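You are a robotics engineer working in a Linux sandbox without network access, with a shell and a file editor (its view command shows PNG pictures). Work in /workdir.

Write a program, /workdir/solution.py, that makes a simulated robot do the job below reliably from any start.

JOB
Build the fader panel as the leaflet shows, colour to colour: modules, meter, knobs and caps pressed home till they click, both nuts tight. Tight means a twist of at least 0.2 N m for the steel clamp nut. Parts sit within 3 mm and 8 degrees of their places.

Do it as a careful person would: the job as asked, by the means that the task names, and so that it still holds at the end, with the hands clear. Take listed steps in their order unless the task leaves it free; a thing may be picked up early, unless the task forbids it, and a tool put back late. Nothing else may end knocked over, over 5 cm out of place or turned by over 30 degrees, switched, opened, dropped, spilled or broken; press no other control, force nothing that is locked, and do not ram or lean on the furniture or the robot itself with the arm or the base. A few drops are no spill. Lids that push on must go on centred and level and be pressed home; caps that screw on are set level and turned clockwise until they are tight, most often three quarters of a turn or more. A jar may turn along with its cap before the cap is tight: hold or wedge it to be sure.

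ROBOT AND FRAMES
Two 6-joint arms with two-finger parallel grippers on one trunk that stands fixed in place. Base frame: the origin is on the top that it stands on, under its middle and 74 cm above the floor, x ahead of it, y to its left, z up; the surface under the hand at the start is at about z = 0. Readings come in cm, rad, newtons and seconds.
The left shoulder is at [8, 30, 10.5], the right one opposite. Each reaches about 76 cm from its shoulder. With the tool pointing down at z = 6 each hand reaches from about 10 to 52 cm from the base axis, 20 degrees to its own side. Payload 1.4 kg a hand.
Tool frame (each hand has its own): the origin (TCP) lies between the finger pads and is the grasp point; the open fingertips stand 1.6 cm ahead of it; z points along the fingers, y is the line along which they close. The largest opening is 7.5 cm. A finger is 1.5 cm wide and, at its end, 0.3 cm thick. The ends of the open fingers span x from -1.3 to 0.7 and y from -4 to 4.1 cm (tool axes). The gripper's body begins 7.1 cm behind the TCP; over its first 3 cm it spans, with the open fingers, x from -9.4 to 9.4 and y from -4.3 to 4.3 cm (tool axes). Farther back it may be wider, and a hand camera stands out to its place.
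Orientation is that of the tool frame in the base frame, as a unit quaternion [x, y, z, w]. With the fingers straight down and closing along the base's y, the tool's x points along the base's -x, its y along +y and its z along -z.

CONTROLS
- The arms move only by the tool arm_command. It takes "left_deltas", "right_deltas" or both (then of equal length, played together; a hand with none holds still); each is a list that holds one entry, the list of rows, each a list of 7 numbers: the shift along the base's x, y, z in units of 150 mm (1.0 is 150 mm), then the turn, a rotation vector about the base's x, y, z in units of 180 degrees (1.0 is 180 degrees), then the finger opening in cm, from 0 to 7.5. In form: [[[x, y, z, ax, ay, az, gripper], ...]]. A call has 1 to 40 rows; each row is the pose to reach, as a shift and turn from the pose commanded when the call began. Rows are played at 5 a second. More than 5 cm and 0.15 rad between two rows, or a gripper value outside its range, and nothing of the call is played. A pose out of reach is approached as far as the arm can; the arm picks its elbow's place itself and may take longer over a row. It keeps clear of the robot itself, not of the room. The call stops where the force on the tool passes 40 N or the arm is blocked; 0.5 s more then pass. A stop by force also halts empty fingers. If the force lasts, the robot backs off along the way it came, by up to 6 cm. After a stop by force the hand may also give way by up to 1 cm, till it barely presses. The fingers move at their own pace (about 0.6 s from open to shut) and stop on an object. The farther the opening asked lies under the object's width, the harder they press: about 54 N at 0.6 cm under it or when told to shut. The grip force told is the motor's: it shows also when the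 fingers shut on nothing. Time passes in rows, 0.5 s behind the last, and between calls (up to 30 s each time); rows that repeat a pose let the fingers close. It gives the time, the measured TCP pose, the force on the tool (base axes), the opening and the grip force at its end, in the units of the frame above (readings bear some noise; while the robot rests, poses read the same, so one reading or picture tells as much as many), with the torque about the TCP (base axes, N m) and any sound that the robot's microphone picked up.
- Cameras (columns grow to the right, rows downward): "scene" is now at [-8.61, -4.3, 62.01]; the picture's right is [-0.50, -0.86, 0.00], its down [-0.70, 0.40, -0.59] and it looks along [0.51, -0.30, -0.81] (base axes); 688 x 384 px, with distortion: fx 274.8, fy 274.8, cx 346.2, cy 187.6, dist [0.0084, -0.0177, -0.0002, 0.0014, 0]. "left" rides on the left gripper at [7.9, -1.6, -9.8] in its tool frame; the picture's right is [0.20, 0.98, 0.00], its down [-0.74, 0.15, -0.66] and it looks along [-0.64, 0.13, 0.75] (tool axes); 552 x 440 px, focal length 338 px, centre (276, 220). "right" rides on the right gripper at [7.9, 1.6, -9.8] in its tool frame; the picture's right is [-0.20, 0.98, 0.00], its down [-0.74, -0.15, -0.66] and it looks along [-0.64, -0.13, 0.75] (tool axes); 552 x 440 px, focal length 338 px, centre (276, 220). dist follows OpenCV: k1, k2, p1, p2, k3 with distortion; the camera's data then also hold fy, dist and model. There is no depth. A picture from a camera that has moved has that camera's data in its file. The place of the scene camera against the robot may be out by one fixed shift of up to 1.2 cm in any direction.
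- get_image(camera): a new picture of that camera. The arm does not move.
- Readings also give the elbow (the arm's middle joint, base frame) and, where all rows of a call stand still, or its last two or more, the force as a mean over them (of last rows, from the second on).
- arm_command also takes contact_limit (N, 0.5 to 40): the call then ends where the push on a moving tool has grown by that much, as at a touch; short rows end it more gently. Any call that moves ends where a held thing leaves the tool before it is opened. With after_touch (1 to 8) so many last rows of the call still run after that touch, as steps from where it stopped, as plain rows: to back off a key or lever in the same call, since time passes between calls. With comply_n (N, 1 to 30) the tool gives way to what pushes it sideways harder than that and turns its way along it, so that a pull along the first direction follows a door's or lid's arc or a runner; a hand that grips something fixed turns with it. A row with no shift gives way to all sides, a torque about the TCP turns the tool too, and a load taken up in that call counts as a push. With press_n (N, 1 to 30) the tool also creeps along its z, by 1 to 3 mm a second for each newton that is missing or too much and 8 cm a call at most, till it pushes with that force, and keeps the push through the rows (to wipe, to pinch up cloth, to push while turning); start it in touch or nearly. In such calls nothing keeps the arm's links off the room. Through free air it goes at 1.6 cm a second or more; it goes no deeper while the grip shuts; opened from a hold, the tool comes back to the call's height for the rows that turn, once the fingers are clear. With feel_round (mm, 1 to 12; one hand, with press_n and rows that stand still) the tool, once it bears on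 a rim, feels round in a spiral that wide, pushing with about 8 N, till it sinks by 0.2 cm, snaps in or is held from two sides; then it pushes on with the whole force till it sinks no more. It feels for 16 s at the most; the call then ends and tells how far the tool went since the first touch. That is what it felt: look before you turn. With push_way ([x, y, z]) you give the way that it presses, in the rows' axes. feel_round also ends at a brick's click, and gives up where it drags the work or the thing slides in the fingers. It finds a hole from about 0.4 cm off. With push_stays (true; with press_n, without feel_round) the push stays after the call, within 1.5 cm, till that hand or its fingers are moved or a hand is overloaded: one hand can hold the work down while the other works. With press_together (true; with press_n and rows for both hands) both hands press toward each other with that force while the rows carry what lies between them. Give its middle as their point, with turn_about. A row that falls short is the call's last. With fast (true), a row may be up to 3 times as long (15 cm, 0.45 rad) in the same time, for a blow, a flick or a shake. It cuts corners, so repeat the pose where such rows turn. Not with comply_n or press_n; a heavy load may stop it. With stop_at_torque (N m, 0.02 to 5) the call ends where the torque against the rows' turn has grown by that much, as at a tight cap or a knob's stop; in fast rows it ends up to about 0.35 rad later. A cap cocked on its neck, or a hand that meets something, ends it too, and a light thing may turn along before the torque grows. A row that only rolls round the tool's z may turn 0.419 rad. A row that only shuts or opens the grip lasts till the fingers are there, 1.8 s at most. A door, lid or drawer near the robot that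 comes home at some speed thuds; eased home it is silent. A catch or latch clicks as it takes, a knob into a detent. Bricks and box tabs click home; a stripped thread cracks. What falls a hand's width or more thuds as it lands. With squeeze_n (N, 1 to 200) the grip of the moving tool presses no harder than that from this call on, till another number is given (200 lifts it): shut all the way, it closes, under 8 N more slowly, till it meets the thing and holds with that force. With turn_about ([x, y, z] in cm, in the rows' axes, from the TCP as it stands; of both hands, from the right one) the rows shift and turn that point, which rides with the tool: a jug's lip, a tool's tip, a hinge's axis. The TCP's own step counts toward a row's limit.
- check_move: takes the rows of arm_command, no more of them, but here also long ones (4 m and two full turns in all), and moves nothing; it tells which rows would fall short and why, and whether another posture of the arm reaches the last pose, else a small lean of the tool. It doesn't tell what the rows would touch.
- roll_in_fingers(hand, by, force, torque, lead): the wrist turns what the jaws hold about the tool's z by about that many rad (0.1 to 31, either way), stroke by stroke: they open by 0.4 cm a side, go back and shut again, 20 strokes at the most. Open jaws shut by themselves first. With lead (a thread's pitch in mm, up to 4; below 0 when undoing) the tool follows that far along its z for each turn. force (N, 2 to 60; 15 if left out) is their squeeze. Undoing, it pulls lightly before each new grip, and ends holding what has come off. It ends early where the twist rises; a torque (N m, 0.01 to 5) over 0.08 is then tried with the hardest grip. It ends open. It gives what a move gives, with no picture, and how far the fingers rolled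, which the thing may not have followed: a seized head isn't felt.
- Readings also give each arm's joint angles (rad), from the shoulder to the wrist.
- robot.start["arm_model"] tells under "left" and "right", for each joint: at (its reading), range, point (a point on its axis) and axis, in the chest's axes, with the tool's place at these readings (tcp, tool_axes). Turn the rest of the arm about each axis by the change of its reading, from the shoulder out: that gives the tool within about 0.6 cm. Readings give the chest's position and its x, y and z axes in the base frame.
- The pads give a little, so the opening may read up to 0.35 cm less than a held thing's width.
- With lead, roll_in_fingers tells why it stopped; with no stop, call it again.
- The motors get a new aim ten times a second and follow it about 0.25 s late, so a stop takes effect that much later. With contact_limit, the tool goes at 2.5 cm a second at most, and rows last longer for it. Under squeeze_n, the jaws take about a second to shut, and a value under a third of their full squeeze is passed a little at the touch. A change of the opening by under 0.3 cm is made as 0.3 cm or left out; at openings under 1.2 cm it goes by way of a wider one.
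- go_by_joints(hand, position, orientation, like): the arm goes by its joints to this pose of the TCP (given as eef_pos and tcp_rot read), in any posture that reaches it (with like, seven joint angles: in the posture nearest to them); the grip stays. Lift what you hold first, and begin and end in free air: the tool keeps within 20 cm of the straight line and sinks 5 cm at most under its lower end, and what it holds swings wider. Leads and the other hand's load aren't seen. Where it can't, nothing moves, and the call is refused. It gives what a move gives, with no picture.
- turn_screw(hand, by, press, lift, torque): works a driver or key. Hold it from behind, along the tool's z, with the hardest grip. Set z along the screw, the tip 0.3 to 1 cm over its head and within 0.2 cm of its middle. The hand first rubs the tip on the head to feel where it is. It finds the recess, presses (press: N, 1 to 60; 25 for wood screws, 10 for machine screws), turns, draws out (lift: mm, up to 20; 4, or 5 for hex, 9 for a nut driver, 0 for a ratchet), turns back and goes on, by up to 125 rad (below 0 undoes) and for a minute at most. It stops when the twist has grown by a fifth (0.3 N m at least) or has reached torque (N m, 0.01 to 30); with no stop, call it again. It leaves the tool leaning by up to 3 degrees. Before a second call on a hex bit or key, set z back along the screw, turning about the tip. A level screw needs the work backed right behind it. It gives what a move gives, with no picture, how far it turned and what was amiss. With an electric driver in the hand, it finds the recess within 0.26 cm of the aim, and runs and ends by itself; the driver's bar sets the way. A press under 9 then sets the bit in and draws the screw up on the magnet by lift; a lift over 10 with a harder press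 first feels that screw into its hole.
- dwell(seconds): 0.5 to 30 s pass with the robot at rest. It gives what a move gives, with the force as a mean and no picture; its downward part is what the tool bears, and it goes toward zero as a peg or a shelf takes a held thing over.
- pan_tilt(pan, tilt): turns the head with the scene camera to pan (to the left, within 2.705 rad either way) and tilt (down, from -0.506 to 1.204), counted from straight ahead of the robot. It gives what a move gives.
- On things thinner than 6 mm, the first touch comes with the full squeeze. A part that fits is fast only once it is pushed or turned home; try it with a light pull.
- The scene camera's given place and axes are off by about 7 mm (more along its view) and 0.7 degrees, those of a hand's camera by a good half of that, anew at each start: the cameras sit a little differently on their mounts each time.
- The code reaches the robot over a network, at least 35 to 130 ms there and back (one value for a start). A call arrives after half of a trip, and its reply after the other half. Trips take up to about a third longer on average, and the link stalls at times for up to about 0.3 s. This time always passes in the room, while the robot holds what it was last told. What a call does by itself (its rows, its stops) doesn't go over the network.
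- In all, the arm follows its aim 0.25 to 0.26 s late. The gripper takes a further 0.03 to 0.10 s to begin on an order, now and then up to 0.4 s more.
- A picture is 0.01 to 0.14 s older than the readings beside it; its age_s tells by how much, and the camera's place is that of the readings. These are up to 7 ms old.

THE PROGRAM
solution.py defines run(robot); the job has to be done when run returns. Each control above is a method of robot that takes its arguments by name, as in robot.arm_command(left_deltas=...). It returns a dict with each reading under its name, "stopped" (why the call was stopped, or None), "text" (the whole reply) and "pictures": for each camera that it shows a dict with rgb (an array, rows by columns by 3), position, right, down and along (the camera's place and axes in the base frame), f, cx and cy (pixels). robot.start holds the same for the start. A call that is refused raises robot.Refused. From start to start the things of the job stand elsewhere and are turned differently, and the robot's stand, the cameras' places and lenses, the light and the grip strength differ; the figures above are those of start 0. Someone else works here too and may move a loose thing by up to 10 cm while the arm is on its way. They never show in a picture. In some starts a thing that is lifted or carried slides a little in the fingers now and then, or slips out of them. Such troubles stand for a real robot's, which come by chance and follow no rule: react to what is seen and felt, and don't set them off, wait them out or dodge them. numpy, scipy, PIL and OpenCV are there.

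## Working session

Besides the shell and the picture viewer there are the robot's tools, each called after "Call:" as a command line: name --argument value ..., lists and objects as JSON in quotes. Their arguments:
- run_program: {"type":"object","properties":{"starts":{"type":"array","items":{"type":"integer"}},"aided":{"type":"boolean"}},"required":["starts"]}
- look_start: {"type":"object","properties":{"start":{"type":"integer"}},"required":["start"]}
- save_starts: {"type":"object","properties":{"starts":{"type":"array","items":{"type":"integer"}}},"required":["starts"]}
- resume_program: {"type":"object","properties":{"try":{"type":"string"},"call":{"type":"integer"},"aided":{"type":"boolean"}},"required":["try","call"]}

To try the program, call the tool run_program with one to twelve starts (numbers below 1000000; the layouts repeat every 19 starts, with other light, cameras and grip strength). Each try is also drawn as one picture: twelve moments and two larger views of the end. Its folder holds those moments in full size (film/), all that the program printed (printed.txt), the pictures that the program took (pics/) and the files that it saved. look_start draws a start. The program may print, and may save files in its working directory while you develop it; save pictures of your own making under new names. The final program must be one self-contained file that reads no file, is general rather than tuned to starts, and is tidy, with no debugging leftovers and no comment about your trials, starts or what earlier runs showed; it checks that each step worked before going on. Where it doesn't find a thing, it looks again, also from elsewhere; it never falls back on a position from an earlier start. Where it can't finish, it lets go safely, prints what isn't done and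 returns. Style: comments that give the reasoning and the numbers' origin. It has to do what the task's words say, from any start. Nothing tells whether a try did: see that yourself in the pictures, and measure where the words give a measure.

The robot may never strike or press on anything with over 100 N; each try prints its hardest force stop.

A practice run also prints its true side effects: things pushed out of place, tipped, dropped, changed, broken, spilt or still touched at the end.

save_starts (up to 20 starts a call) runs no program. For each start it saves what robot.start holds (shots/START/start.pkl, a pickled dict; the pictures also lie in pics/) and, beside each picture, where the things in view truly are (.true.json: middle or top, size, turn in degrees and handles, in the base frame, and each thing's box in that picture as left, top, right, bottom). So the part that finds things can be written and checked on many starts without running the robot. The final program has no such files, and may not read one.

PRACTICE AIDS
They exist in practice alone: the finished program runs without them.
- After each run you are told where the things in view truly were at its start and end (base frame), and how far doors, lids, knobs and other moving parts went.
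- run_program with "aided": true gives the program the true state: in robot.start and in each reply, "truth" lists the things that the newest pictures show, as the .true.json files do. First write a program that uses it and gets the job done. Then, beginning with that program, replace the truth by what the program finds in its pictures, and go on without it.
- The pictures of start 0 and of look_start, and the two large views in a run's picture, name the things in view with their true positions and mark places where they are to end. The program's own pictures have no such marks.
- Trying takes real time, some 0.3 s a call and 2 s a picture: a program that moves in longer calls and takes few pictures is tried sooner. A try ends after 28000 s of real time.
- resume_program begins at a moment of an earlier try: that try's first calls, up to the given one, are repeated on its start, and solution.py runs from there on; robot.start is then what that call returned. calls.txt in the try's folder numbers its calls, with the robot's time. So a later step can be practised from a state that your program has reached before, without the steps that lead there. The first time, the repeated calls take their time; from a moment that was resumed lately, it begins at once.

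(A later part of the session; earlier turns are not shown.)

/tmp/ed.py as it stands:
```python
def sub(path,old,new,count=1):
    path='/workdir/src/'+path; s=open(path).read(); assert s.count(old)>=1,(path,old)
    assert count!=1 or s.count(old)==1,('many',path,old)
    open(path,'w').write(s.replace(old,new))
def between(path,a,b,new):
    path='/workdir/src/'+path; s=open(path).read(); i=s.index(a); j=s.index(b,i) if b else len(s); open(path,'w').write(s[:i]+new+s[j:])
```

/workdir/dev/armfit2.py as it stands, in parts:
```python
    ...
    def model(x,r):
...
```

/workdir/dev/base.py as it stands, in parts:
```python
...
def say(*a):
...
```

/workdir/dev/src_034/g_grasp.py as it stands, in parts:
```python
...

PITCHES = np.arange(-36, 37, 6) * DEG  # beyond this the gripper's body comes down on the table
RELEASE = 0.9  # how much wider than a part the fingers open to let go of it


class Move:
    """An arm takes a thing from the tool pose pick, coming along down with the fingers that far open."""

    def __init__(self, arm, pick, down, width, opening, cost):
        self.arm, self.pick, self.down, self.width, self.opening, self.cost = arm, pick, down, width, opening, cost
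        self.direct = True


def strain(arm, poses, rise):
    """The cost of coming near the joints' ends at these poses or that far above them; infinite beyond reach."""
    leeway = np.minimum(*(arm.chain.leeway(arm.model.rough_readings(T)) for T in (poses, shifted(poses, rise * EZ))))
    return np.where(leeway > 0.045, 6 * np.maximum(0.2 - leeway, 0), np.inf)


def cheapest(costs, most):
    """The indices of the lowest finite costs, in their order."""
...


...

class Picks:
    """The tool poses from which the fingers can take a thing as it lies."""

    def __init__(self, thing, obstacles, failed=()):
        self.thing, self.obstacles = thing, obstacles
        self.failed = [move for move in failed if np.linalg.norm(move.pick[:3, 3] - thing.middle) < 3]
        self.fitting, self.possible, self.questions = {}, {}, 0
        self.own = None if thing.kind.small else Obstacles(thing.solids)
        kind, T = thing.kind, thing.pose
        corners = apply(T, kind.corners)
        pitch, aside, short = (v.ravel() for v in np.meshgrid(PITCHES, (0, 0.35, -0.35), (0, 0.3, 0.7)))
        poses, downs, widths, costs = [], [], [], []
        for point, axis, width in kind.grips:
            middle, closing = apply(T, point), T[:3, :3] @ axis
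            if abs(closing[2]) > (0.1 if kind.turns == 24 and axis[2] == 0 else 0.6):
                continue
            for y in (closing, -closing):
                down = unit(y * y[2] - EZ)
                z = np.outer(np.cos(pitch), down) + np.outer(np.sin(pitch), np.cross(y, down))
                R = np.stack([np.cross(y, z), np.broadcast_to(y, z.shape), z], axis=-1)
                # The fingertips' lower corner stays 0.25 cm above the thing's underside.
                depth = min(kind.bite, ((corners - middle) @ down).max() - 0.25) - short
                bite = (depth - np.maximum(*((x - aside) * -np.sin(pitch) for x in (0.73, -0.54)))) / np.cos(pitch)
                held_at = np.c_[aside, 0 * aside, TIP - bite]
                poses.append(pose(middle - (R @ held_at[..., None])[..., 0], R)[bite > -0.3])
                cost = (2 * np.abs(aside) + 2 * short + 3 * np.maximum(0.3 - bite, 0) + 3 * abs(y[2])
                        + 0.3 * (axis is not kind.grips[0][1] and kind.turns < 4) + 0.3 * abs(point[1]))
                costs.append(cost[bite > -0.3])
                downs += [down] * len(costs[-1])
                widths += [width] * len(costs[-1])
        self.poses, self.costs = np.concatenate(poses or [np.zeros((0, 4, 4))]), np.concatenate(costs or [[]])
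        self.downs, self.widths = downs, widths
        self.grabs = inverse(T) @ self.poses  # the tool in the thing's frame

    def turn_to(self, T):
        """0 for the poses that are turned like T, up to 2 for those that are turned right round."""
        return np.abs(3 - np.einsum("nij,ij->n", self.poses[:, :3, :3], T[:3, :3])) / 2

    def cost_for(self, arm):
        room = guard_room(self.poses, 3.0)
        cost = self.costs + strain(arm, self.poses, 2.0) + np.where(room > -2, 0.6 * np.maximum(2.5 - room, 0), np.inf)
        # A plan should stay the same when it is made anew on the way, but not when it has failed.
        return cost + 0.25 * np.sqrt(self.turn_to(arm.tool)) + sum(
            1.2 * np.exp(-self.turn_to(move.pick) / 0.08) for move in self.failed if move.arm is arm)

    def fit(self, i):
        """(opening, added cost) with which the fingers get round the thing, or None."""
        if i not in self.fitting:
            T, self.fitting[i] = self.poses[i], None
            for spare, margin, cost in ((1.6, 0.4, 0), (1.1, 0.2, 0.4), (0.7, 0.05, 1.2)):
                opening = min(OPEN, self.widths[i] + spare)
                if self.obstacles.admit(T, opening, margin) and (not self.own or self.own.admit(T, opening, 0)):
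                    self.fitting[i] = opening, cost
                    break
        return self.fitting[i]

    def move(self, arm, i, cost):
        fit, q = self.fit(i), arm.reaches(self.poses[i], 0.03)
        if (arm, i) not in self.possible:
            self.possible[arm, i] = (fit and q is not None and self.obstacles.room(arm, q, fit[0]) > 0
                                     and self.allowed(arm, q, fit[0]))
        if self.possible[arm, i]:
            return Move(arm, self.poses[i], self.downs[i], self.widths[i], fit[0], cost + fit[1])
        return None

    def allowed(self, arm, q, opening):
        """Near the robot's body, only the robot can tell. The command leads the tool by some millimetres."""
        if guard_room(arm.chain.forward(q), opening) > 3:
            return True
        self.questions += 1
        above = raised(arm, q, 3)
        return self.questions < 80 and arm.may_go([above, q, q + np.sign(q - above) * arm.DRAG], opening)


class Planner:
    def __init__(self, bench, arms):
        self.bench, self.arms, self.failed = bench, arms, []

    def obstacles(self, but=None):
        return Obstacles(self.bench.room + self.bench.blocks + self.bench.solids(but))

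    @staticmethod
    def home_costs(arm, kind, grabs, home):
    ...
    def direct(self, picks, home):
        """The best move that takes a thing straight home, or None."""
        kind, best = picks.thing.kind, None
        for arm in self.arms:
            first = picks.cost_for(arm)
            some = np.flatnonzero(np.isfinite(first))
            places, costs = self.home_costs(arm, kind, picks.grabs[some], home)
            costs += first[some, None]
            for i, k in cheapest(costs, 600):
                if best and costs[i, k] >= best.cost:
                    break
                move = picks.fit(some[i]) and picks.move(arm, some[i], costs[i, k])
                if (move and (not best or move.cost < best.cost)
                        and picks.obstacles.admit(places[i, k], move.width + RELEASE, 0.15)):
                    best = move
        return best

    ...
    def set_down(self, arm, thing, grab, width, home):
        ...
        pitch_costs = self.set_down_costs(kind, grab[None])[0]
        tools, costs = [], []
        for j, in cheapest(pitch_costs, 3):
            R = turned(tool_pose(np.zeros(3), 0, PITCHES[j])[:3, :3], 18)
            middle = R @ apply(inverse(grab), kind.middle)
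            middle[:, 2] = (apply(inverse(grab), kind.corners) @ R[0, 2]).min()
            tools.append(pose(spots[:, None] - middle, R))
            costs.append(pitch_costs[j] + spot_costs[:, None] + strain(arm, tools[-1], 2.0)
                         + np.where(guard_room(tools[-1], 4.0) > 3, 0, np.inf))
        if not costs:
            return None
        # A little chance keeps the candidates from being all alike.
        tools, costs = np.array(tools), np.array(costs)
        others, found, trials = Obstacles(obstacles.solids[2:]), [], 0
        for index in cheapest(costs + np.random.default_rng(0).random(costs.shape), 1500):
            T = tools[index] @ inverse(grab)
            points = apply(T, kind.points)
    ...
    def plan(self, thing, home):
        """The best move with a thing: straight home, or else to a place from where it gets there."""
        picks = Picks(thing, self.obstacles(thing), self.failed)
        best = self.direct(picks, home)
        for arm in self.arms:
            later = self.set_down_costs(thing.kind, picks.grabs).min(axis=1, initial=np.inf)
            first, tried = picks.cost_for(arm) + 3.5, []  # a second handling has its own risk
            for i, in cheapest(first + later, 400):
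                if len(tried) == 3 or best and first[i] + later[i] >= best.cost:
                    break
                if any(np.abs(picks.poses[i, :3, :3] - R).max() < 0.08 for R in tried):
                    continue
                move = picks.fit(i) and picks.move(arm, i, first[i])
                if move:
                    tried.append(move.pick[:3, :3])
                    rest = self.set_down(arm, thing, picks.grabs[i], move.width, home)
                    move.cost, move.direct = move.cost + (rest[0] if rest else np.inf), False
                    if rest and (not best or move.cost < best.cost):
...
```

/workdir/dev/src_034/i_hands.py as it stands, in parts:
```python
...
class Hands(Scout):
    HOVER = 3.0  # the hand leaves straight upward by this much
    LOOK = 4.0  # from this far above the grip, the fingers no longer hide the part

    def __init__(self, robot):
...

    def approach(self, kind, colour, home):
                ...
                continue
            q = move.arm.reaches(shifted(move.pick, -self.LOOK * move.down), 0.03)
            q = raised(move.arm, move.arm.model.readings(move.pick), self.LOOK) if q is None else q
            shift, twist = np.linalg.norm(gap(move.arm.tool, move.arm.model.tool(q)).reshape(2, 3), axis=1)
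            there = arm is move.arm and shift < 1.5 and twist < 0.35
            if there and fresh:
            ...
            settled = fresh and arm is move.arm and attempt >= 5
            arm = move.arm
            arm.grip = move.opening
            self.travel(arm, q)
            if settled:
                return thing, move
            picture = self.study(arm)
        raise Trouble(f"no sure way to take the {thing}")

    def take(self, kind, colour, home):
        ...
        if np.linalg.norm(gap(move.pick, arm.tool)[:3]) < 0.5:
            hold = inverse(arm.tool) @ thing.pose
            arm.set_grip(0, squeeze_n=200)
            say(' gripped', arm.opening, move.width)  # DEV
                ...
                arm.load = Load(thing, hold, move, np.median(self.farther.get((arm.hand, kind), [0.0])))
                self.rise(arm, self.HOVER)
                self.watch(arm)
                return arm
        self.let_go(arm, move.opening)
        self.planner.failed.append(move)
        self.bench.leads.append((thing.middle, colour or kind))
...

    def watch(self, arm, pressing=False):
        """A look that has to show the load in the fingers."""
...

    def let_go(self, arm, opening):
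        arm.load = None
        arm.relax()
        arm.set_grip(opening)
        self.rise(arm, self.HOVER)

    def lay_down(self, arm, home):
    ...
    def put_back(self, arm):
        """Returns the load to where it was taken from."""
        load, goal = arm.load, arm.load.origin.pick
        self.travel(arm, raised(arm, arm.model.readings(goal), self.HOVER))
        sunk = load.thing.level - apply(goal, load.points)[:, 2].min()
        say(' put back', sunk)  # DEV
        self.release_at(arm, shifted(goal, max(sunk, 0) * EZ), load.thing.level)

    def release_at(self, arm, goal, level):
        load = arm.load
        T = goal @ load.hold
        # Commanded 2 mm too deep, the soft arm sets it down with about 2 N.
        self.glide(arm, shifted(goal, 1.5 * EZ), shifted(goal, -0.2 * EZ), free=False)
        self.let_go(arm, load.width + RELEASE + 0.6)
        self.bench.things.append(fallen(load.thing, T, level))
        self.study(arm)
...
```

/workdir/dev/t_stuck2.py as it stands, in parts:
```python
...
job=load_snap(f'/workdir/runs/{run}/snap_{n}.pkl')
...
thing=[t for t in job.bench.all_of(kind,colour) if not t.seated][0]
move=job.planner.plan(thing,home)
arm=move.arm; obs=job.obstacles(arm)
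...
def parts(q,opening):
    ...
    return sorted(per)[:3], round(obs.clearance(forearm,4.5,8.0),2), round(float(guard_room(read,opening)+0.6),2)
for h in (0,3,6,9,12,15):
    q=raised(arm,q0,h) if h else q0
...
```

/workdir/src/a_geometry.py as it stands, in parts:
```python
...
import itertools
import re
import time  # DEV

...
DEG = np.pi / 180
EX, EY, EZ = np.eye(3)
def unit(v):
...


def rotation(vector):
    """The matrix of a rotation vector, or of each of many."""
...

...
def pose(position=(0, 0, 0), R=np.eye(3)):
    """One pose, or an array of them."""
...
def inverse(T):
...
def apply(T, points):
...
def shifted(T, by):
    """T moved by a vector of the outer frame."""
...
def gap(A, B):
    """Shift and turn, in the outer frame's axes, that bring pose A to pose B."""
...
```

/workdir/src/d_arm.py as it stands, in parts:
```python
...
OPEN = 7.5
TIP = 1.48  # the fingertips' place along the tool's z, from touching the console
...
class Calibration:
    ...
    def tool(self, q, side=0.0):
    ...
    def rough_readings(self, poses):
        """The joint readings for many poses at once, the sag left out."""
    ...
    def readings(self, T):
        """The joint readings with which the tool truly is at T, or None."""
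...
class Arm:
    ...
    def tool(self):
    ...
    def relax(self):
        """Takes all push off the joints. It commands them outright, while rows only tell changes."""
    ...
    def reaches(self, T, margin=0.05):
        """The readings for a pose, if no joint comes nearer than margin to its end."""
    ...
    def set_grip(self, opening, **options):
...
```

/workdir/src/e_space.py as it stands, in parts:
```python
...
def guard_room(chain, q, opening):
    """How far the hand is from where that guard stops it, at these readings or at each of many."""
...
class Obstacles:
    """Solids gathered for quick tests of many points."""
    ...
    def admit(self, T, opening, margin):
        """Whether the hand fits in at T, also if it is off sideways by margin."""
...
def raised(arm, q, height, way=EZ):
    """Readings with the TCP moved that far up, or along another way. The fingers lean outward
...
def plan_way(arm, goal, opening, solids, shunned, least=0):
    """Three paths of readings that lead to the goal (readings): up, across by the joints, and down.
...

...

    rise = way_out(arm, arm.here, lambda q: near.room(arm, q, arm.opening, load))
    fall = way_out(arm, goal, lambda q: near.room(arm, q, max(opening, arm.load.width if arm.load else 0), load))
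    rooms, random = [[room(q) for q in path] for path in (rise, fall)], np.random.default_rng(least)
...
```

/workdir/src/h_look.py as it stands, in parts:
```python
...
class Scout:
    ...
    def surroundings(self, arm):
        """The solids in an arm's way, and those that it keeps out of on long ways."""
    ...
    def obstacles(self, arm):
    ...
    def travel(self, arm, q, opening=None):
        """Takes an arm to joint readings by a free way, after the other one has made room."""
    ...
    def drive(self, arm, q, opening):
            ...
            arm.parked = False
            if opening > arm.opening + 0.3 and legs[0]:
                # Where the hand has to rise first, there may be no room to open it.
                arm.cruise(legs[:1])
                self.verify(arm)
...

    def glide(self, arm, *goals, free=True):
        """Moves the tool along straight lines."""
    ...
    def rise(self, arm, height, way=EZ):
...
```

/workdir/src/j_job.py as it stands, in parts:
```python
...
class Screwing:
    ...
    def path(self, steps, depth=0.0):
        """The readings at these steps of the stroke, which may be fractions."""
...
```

```bash
cd /workdir && python3 - <<'E'
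import sys; sys.path.insert(0,'/tmp')
from ed import *
sub('a_geometry.py','import re\n','')
sub('e_space.py','max(opening, arm.load.width if arm.load else 0)','arm.opening if arm.load else opening')
sub('h_look.py','''            if opening > arm.opening + 0.3 and legs[0]:
                # Where the hand has to rise first, there may be no room to open it.
''','''            if opening > arm.opening and legs[0] and guard_room(arm.chain, arm.here, opening) < 2:
                # There is no room to open the fingers before the hand has risen.
''')
between('g_grasp.py','PITCHES = ','def strain(','''PITCHES = np.arange(-36, 37, 6) * DEG  # beyond this the gripper's body comes down on the table
CANTS = np.array([0, 12, -12, 24, -24]) * DEG  # beyond this the upper finger misses even a knob
RELEASE = 0.9  # how much wider than a part the fingers open to let go of it
LOOK = 4.0  # from this far behind the grip, the fingers no longer hide the part


class Move:
    """An arm takes a thing from the tool pose pick, with the fingers that far open.

    It comes from the readings hover along down. held is the thing's pose once the pads have squared it.
    """

    def __init__(self, arm, pick, held, hover, down, width, opening, cost):
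        self.arm, self.pick, self.held, self.hover, self.down = arm, pick, held, hover, down
        self.width, self.opening, self.cost, self.direct = width, opening, cost, True


''')
between('g_grasp.py','class Picks:','class Planner:','''class Picks:
    """The tool poses from which the fingers can take a thing as it lies.

    The hand may pitch about the line along which it closes. With a cant it also leans along
    that line, away from the robot's own body, and tips a small part as it closes.
    """

    def __init__(self, thing, obstacles, failed=(), cants=(0,)):
        self.thing, self.obstacles = thing, obstacles
        self.failed = [move for move in failed if np.linalg.norm(move.pick[:3, 3] - thing.middle) < 3]
        self.fitting, self.moves = {}, {}
        self.own = None if thing.kind.small else Obstacles(thing.solids)
        kind, T = thing.kind, thing.pose
        corners = apply(T, kind.corners)
        pitch, aside, short = (v.ravel() for v in np.meshgrid(PITCHES, (0, 0.35, -0.35), (0, 0.3, 0.7)))
        poses, grabs, costs, self.ways = [np.zeros((0, 4, 4))], [np.zeros((0, 4, 4))], [[]], []
        for (point, axis, width), side, cant in itertools.product(kind.grips, (1, -1), cants):
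            middle, y = apply(T, point), side * T[:3, :3] @ axis
            if abs(y[2]) > (0.1 if kind.turns == 24 and axis[2] == 0 else 0.3 if cant else 0.6):
                continue
            # The fingertips' lower corner stays 0.25 cm above the thing's underside.
            depth = ((corners - middle) @ unit(y * y[2] - EZ)).max() - 0.25
            depth = min(kind.bite, depth - (width / 2 + 0.7) * abs(np.sin(cant))) - short
            tipping = pose(middle, rotation(cant * unit(np.cross(y, EZ)))) @ pose(-middle)
            y = tipping[:3, :3] @ y
            down = unit(y * y[2] - EZ)
            z = np.outer(np.cos(pitch), down) + np.outer(np.sin(pitch), np.cross(y, down))
            R = np.stack([np.cross(y, z), np.broadcast_to(y, z.shape), z], axis=-1)
            bite = (depth - np.maximum(*((x - aside) * -np.sin(pitch) for x in (0.73, -0.54)))) / np.cos(pitch)
            held_at = np.c_[aside, 0 * aside, TIP - bite]
            enough = bite > -0.3
            poses.append(pose(middle - (R @ held_at[..., None])[..., 0], R)[enough])
            grabs.append(inverse(tipping @ T) @ poses[-1])  # the tool in the thing's frame
            costs.append((2 * np.abs(aside) + 2 * short + 3 * np.maximum(0.3 - bite, 0) + 3 * abs(y[2]) + 2 * abs(cant)
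                          + 0.3 * (axis is not kind.grips[0][1] and kind.turns < 4) + 0.3 * abs(point[1]))[enough])
            self.ways += [(down, width)] * enough.sum()
        self.poses, self.grabs, self.costs = (np.concatenate(part) for part in (poses, grabs, costs))

    def turn_to(self, T):
        """0 for the poses that are turned like T, up to 2 for those that are turned right round."""
        return np.abs(3 - np.einsum("nij,ij->n", self.poses[:, :3, :3], T[:3, :3])) / 2

    def cost_for(self, arm):
        cost = self.costs + strain(arm, self.poses, 2.0)
        some = np.isfinite(cost)
        if some.any():
            room = guard_room(arm.chain, arm.model.rough_readings(self.poses[some]), 3.0)
            # The command leads the tool by some millimetres, and the guard is known to a few more.
            cost[some] += np.where(room > 0, 0.4 * np.maximum(2.5 - room, 0) + 5 * np.maximum(1.2 - room, 0), np.inf)
        # A plan should stay the same when it is made anew on the way, but not when it has failed.
        return cost + 0.25 * np.sqrt(self.turn_to(arm.tool)) + sum(
            1.2 * np.exp(-self.turn_to(move.pick) / 0.08) for move in self.failed if move.arm is arm)

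    def fit(self, i):
        """(opening, added cost) with which the fingers get round the thing, or None."""
        if i not in self.fitting:
            T, self.fitting[i] = self.poses[i], None
            for spare, margin, cost in ((1.6, 0.4, 0), (1.1, 0.2, 0.4), (0.7, 0.05, 1.2)):
                opening = min(OPEN, self.ways[i][1] + spare)
                if self.obstacles.admit(T, opening, margin) and (not self.own or self.own.admit(T, opening, 0)):
                    self.fitting[i] = opening, cost
                    break
        return self.fitting[i]

    def move(self, arm, i, cost):
        """The move for one of the poses, if the arm gets there."""
        T, (down, width), fit = self.poses[i], self.ways[i], self.fit(i)
        q = fit and arm.reaches(T, 0.03)
        if q is None or self.obstacles.room(arm, q, fit[0]) <= 0:
            return None
        options = []
        # Near the robot's own body there is more room along the fingers than straight above.
        for way in (down, T[:3, 2]):
            hover = arm.reaches(shifted(T, -LOOK * way), 0.03)
            hover = raised(arm, q, LOOK, -way) if hover is None else hover
            options.append((min(self.obstacles.room(arm, hover, fit[0]), 1.5), hover, way))
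        room, hover, down = max(options, key=lambda option: option[0])
        if room < 0.3 or hover is q:
            return None
        return Move(arm, T, T @ inverse(self.grabs[i]), hover, down, width, fit[0], cost + fit[1] + 1.5 - room)


''')
sub('g_grasp.py','self.fitting, self.moves = {}, {}','self.fitting = {}')
sub('g_grasp.py','''            for i, k in cheapest(costs, 600):
                if best and costs[i, k] >= best.cost:
                    break
                move = picks.fit(some[i]) and picks.move(arm, some[i], costs[i, k])
                if (move and (not best or move.cost < best.cost)
                        and picks.obstacles.admit(places[i, k], move.width + RELEASE, 0.15)):
                    best = move
''','''            for i, in cheapest(costs.min(axis=1), 200):
                if best and costs[i].min() >= best.cost:
                    break
                width = picks.ways[some[i]][1]
                cost = picks.fit(some[i]) and next((costs[i, k] for k, in cheapest(costs[i], 8)
                                                    if picks.obstacles.admit(places[i, k], width + RELEASE, 0.15)), None)
                move = cost is not None and picks.move(arm, some[i], cost)
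                if move and (not best or move.cost < best.cost):
                    best = move
''')
sub('g_grasp.py','''                         + np.where(guard_room(tools[-1], 4.0) > 3, 0, np.inf))''','''                         + np.where(guard_room(arm.chain, arm.model.rough_readings(tools[-1]).reshape(-1, 6), 4.0) > 3,
                                    0, np.inf).reshape(len(spots), -1))''')
sub('g_grasp.py','''        picks = Picks(thing, self.obstacles(thing), self.failed)
''','''        body = [np.zeros(3)] + [arm.chain.foot for arm in self.arms]
        cramped = thing.kind.small and np.linalg.norm((body - thing.middle)[:, :2], axis=1).min() < 13
        picks = Picks(thing, self.obstacles(thing), self.failed, CANTS if cramped else (0,))
''')
sub('g_grasp.py','move = picks.fit(i) and picks.move(arm, i, first[i])','move = picks.move(arm, i, first[i])')
sub('i_hands.py','''    LOOK = 4.0  # from this far above the grip, the fingers no longer hide the part
''','')
sub('i_hands.py','''            q = move.arm.reaches(shifted(move.pick, -self.LOOK * move.down), 0.03)
            q = raised(move.arm, move.arm.model.readings(move.pick), self.LOOK) if q is None else q
            shift, twist = np.linalg.norm(gap(move.arm.tool, move.arm.model.tool(q)).reshape(2, 3), axis=1)
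''','''            shift, twist = np.linalg.norm(gap(move.arm.tool, move.arm.model.tool(move.hover)).reshape(2, 3), axis=1)
''')
sub('i_hands.py','''            arm = move.arm
            arm.grip = move.opening
            self.travel(arm, q)
''','''            arm = move.arm
            try:
                self.travel(arm, move.hover, move.opening)
            except Trouble:
                self.planner.failed += [move, move]
                raise
''')
sub('i_hands.py','''            hold = inverse(arm.tool) @ thing.pose
''','''            hold = inverse(arm.tool) @ move.held
''')
sub('i_hands.py','''                self.rise(arm, self.HOVER)
                self.watch(arm)
                return arm
        self.let_go(arm, move.opening)
''','''                self.rise(arm, self.HOVER, -move.down)
                self.watch(arm)
                return arm
        self.let_go(arm, move.opening, -move.down)
''')
sub('i_hands.py','''    def let_go(self, arm, opening):
        arm.load = None
        arm.relax()
        arm.set_grip(opening)
        self.rise(arm, self.HOVER)
''','''    def let_go(self, arm, opening, way=EZ):
        arm.load = None
        arm.relax()
        arm.set_grip(opening)
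        self.rise(arm, self.HOVER, way)
''')
sub('i_hands.py','''        load, goal = arm.load, arm.load.origin.pick
        self.travel(arm, raised(arm, arm.model.readings(goal), self.HOVER))
        sunk = load.thing.level - apply(goal, load.points)[:, 2].min()
        say(' put back', sunk)  # DEV
        self.release_at(arm, shifted(goal, max(sunk, 0) * EZ), load.thing.level)

    def release_at(self, arm, goal, level):
        load = arm.load
        T = goal @ load.hold
        # Commanded 2 mm too deep, the soft arm sets it down with about 2 N.
        self.glide(arm, shifted(goal, 1.5 * EZ), shifted(goal, -0.2 * EZ), free=False)
        self.let_go(arm, load.width + RELEASE + 0.6)
''','''        load, move = arm.load, arm.load.origin
        self.travel(arm, move.hover)
        sunk = load.thing.level - apply(move.pick, load.points)[:, 2].min()
        say(' put back', sunk)  # DEV
        self.release_at(arm, shifted(move.pick, max(sunk, 0) * EZ), load.thing.level, -move.down)

    def release_at(self, arm, goal, level, way=EZ):
        load = arm.load
        T = goal @ load.hold
        # Commanded 2 mm too deep, the soft arm sets it down with about 2 N.
        self.glide(arm, shifted(goal, 1.5 * way), shifted(goal, -0.2 * EZ), free=False)
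        self.let_go(arm, load.width + RELEASE + 0.6, way)
''')
E
sed -i 's/^Arm.may_go.*//; s/^q0 = move.arm.reaches.*/q0=move.hover; print(move.down, move.opening, np.degrees(np.arcsin(move.pick[2,:2])), guard_room(arm.chain,arm.model.readings(move.pick),move.opening))/' dev/t_stuck2.py
cat >> dev/t_stuck2.py <<'E'
t=time.time(); legs=plan_way(arm,q0,move.opening,*job.surroundings(arm)); print('plan_way',time.time()-t)
for leg in legs or []:
    print('leg')
    for q in leg: print('  ',q,arm.model.tool(q)[:3,3],parts(q,move.opening))
E
sed -i 's/^for h in (0,3,6,9,12,15):/for h in (0,):/; s/^move=job.planner.plan(thing,home)/t=time.time(); move=job.planner.plan(thing,home); print("plan",time.time()-t)/' dev/t_stuck2.py
python3 dev/t_stuck2.py 034_start24 1296 green keycap; python3 dev/t_stuck2.py 034_start23 1062 blue knob;  python3 dev/t_stuck2.py 034_start23 794 red knob; python3 dev/t_stuck2.py 034_start26 812 blue knob
```

```text
plan 0.13794279098510742
[-0. -0. -1.] 3.5 [-6.   -0.14] 2.191504279285569
left 1.215922915254847 True [6.47 9.38 1.93] q [ 1.43 -0.1   2.15  1.    1.6   0.07] from [-0.87 -0.12  1.87  1.38  1.59  0.  ]
plan 0.3347599506378174
[-0.11  0.39 -0.91] 2.7 [ 5.48 23.96] 1.2464973450342267
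right 4.556566570143835 True [ 12.4  -34.11   2.25] q [-0.56 -0.1   2.3   1.41  1.39 -0.92] from [-0.87 -0.11  1.87  1.38  1.57 -0.01]
plan 0.5993075370788574
[-0.21  0.   -0.98] 3.2 [ 5.87 12.05] 1.7178286383753383
right 1.9256920428538349 True [ 13.41 -23.3    2.06] q [ 0.74 -0.22  2.33  1.33  1.51 -0.89] from [ 0.46  0.28  1.59  1.34  1.58 -1.92]
plan 1.4104204177856445
[ 0.01  0.41 -0.91] 2.7 [10.95 24.  ] 1.0127043604076995
right 25.826994810916126 False [ 16.2  -34.89   2.28] q [-0.62 -0.05  2.26  1.3   1.38 -0.78] from [-0.95 -0.44  2.47  1.23  1.47  0.56]Traceback (most recent call last):
  File "/workdir/dev/t_stuck2.py", line 23, in <module>
    print(h,q,arm.model.tool(q)[:3,3],arm.model.tool(q)[:3,2],parts(q,move.opening))
                                                              ~~~~~^^^^^^^^^^^^^^^^
  File "/workdir/dev/t_stuck2.py", line 20, in parts
    return sorted(per)[:3], round(obs.clearance(forearm,4.5,8.0),2), round(float(guard_room(read,opening)+0.6),2)
                                                                                 ~~~~~~~~~~^^^^^^^^^^^^^^
TypeError: guard_room() missing 1 required positional argument: 'opening'
Traceback (most recent call last):
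  File "/workdir/dev/t_stuck2.py", line 23, in <module>
    print(h,q,arm.model.tool(q)[:3,3],arm.model.tool(q)[:3,2],parts(q,move.opening))
                                                              ~~~~~^^^^^^^^^^^^^^^^
  File "/workdir/dev/t_stuck2.py", line 20, in parts
    return sorted(per)[:3], round(obs.clearance(forearm,4.5,8.0),2), round(float(guard_room(read,opening)+0.6),2)
                                                                                 ~~~~~~~~~~^^^^^^^^^^^^^^
TypeError: guard_room() missing 1 required positional argument: 'opening'
Traceback (most recent call last):
  File "/workdir/dev/t_stuck2.py", line 23, in <module>
    print(h,q,arm.model.tool(q)[:3,3],arm.model.tool(q)[:3,2],parts(q,move.opening))
                                                              ~~~~~^^^^^^^^^^^^^^^^
  File "/workdir/dev/t_stuck2.py", line 20, in parts
    return sorted(per)[:3], round(obs.clearance(forearm,4.5,8.0),2), round(float(guard_room(read,opening)+0.6),2)
                                                                                 ~~~~~~~~~~^^^^^^^^^^^^^^
TypeError: guard_room() missing 1 required positional argument: 'opening'
Traceback (most recent call last):
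  File "/workdir/dev/t_stuck2.py", line 23, in <module>
    print(h,q,arm.model.tool(q)[:3,3],arm.model.tool(q)[:3,2],parts(q,move.opening))
                                                              ~~~~~^^^^^^^^^^^^^^^^
  File "/workdir/dev/t_stuck2.py", line 20, in parts
    return sorted(per)[:3], round(obs.clearance(forearm,4.5,8.0),2), round(float(guard_room(read,opening)+0.6),2)
                                                                                 ~~~~~~~~~~^^^^^^^^^^^^^^
TypeError: guard_room() missing 1 required positional argument: 'opening'
```

```bash
cd /workdir && sed -i 's/guard_room(read,opening)+0.6/guard_room(arm.chain,q,opening)/' dev/t_stuck2.py; python3 dev/t_stuck2.py 034_start23 1062 blue knob;  python3 dev/t_stuck2.py 034_start26 812 blue knob; python3 dev/t_stuck2.py 034_start24 1296 green keycap | tail -12
```

```text
plan 1.0219025611877441
[-0.11  0.39 -0.91] 2.7 [ 5.48 23.96] 1.2464973450342267
right 4.556566570143835 True [ 12.4  -34.11   2.25] q [-0.56 -0.1   2.3   1.41  1.39 -0.92] from [-0.87 -0.11  1.87  1.38  1.57 -0.01]
0 [-0.56 -0.1   2.3   1.41  1.39 -0.92] [ 12.82 -35.68   5.91] [-0.21  0.36 -0.91] ([(-1.35, 83), (2.37, 64), (2.82, 12)], 8.0, 1.59)
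[('left', False, array([0.77, 0.67, 1.02, 1.34, 1.42, 1.79])), ('right', True, array([-0.88, -0.11,  1.87,  1.38,  1.57, -0.01]))]
plan_way 0.13856983184814453
leg
leg
   [-0.5  -0.24  2.18  1.49  1.38 -0.86] [ 14.81 -35.69   9.91] ([(2.81, 83), (4.32, 12), (6.48, 64)], 8.0, 2.43)
leg
   [-0.51 -0.07  2.18  1.48  1.37 -0.87] [ 14.81 -35.68   7.91] ([(0.65, 83), (3.59, 12), (4.32, 64)], 8.0, 2.67)
   [-0.56 -0.1   2.3   1.41  1.39 -0.92] [ 12.82 -35.68   5.91] ([(-1.35, 83), (2.37, 64), (2.82, 12)], 8.0, 1.59)
plan 2.1911933422088623
[ 0.01  0.41 -0.91] 2.7 [10.95 24.  ] 1.0127043604076995
right 25.826994810916126 False [ 16.2  -34.89   2.28] q [-0.62 -0.05  2.26  1.3   1.38 -0.78] from [-0.95 -0.44  2.47  1.23  1.47  0.56]
0 [-0.62 -0.05  2.26  1.3   1.38 -0.78] [ 16.18 -36.52   5.93] [-0.2   0.4  -0.89] ([(-1.36, 83), (2.51, 12), (2.84, 1)], 8.0, 3.49)
[('left', True, array([-0.35, -0.12,  1.87,  1.38,  1.57,  0.  ])), ('right', False, array([-0.95, -0.44,  2.47,  1.23,  1.47,  0.56]))]
plan_way 0.20400023460388184
leg
   [-0.92 -0.37  2.34  1.28  1.46  0.58] [ 16.71 -35.74   7.89] ([(1.12, 83), (2.55, 12), (3.7, 84)], 8.0, 2.52)
   [-0.92 -0.38  2.27  1.36  1.46  0.58] [ 16.71 -35.74   9.89] ([(3.12, 83), (3.7, 84), (4.04, 12)], 8.0, 3.02)
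   [-0.92 -0.38  2.19  1.44  1.46  0.59] [ 16.71 -35.74  11.89] ([(3.7, 84), (4.4, 12), (5.12, 83)], 8.0, 3.2)
leg
   [-0.38 -0.04  1.94  1.21  1.29 -0.07] [ 28.03 -34.11  11.02] ([(2.85, 84), (3.92, 83), (3.96, 55)], 8.0, 7.63)
   [-0.38 -0.04  1.94  1.21  1.29 -0.07] [ 28.03 -34.11  11.02] ([(2.85, 84), (3.92, 83), (3.96, 55)], 8.0, 7.63)
   [-0.62 -0.26  2.11  1.49  1.38 -0.78] [ 16.18 -36.52  11.93] ([(3.82, 84), (4.78, 83), (5.75, 12)], 8.0, 4.0)
leg
   [-0.62 -0.1   2.14  1.47  1.38 -0.78] [ 16.18 -36.52   9.93] ([(2.64, 83), (3.35, 84), (4.69, 13)], 8.0, 3.79)
   [-0.62 -0.08  2.2   1.38  1.38 -0.78] [ 16.18 -36.52   7.93] ([(0.64, 83), (3.35, 84), (3.36, 13)], 8.0, 4.11)
   [-0.62 -0.05  2.26  1.3   1.38 -0.78] [ 16.18 -36.52   5.93] ([(-1.36, 83), (2.51, 12), (2.84, 1)], 8.0, 3.49)
plan 0.14933395385742188
[-0. -0. -1.] 3.5 [-6.   -0.14] 2.191504279285569
left 1.215922915254847 True [6.47 9.38 1.93] q [ 1.43 -0.1   2.15  1.    1.6   0.07] from [-0.87 -0.12  1.87  1.38  1.59  0.  ]
0 [ 1.43 -0.1   2.15  1.    1.6   0.07] [6.48 9.38 5.93] [ 0.03 -0.1  -0.99] ([(-0.82, 83), (2.2, 7), (2.46, 8)], 3.2, 3.56)
[('left', True, array([-0.87, -0.12,  1.87,  1.38,  1.59,  0.  ])), ('right', True, array([-0.87, -0.12,  1.87,  1.38,  1.58,  0.  ]))]
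plan_way 0.17904210090637207
leg
leg
   [ 1.43 -0.13  2.01  1.17  1.6   0.07] [6.48 9.38 9.93] ([(2.46, 8), (3.18, 83), (3.3, 6)], 3.19, 3.6)
leg
   [ 1.43 -0.12  2.08  1.08  1.6   0.07] [6.48 9.38 7.93] ([(1.18, 83), (2.46, 8), (2.79, 6)], 3.2, 3.58)
   [ 1.43 -0.1   2.15  1.    1.6   0.07] [6.48 9.38 5.93] ([(-0.82, 83), (2.2, 7), (2.46, 8)], 3.2, 3.56)
```

```bash
cd /workdir; wc -l src/*; cat dev/stop.txt dev/resume.txt; cat solution.py; ls runs | tail -12
```

```text
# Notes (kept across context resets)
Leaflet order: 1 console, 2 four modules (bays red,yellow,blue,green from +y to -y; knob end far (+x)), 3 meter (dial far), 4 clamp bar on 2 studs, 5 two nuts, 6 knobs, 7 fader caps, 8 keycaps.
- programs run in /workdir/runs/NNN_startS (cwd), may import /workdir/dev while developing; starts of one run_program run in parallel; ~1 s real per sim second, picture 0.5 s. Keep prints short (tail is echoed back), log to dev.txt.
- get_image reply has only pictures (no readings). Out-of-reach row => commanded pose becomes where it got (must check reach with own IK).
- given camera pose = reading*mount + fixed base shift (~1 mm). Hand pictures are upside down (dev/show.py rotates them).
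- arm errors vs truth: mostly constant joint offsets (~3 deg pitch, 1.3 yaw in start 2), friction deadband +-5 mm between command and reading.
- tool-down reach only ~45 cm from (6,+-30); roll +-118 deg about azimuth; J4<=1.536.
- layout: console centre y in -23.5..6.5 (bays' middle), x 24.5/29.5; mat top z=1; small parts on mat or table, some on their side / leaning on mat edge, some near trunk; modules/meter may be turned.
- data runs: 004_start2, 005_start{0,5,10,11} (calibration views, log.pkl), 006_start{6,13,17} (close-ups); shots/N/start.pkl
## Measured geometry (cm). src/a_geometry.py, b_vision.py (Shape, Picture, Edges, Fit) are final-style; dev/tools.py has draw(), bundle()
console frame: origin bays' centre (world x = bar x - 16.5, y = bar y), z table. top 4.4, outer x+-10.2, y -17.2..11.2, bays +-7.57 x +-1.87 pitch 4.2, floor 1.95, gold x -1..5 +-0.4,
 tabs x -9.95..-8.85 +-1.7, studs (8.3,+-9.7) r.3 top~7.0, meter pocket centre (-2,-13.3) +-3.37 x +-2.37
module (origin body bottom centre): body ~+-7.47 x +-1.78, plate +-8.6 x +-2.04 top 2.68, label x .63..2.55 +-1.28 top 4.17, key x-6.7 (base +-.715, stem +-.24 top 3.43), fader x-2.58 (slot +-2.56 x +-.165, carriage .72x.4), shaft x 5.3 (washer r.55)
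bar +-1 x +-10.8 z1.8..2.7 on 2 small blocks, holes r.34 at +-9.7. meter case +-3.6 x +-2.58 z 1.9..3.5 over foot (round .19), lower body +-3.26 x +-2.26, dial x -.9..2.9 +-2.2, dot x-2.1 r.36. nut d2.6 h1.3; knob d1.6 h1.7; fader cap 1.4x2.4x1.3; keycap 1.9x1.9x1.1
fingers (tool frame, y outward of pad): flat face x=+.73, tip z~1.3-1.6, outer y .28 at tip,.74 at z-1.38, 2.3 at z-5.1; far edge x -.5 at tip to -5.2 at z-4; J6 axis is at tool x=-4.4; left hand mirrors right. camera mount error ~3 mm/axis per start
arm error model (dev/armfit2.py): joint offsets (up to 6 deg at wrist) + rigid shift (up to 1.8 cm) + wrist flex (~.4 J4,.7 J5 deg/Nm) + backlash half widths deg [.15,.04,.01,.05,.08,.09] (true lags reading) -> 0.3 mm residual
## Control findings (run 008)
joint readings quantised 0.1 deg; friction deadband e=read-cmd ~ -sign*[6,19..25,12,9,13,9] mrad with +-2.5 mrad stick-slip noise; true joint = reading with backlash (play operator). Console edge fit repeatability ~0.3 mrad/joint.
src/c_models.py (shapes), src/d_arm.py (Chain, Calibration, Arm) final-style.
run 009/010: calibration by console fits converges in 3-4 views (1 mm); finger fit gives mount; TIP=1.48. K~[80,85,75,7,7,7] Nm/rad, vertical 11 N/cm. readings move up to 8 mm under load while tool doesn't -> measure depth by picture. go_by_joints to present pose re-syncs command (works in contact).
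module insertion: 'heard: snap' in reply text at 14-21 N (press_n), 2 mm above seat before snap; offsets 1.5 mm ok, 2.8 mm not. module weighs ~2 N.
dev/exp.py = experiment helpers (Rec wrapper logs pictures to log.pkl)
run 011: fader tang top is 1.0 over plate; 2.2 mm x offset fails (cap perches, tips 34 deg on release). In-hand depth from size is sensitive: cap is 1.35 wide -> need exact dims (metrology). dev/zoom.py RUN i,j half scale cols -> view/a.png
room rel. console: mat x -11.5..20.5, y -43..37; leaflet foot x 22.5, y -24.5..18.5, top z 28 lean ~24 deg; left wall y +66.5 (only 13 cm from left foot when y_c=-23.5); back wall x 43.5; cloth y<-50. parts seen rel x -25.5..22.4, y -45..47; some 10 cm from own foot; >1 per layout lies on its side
left arm: J1,J6 sign -1 (heading=-q1); right arm +1: use chain.sign
     11 src/HEAD.txt
      0 src/__pycache__
    108 src/a_geometry.py
    384 src/b_vision.py
    222 src/c_models.py
    384 src/d_arm.py
    194 src/e_space.py
    441 src/f_find.py
    252 src/g_grasp.py
    395 src/h_look.py
    127 src/i_hands.py
    351 src/j_job.py
   2869 total
none
029_start2 251
import os; os.environ['OPENBLAS_NUM_THREADS']='1'
import sys; sys.path[:0]=['/workdir/dev','/workdir/src']
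from drive import run
033_start2
034_start20
034_start22
034_start23
034_start24
034_start25
034_start26
034_start28
034_start29
035_start2
035_start4
036_start7wc: src/__pycache__: Is a directory
```

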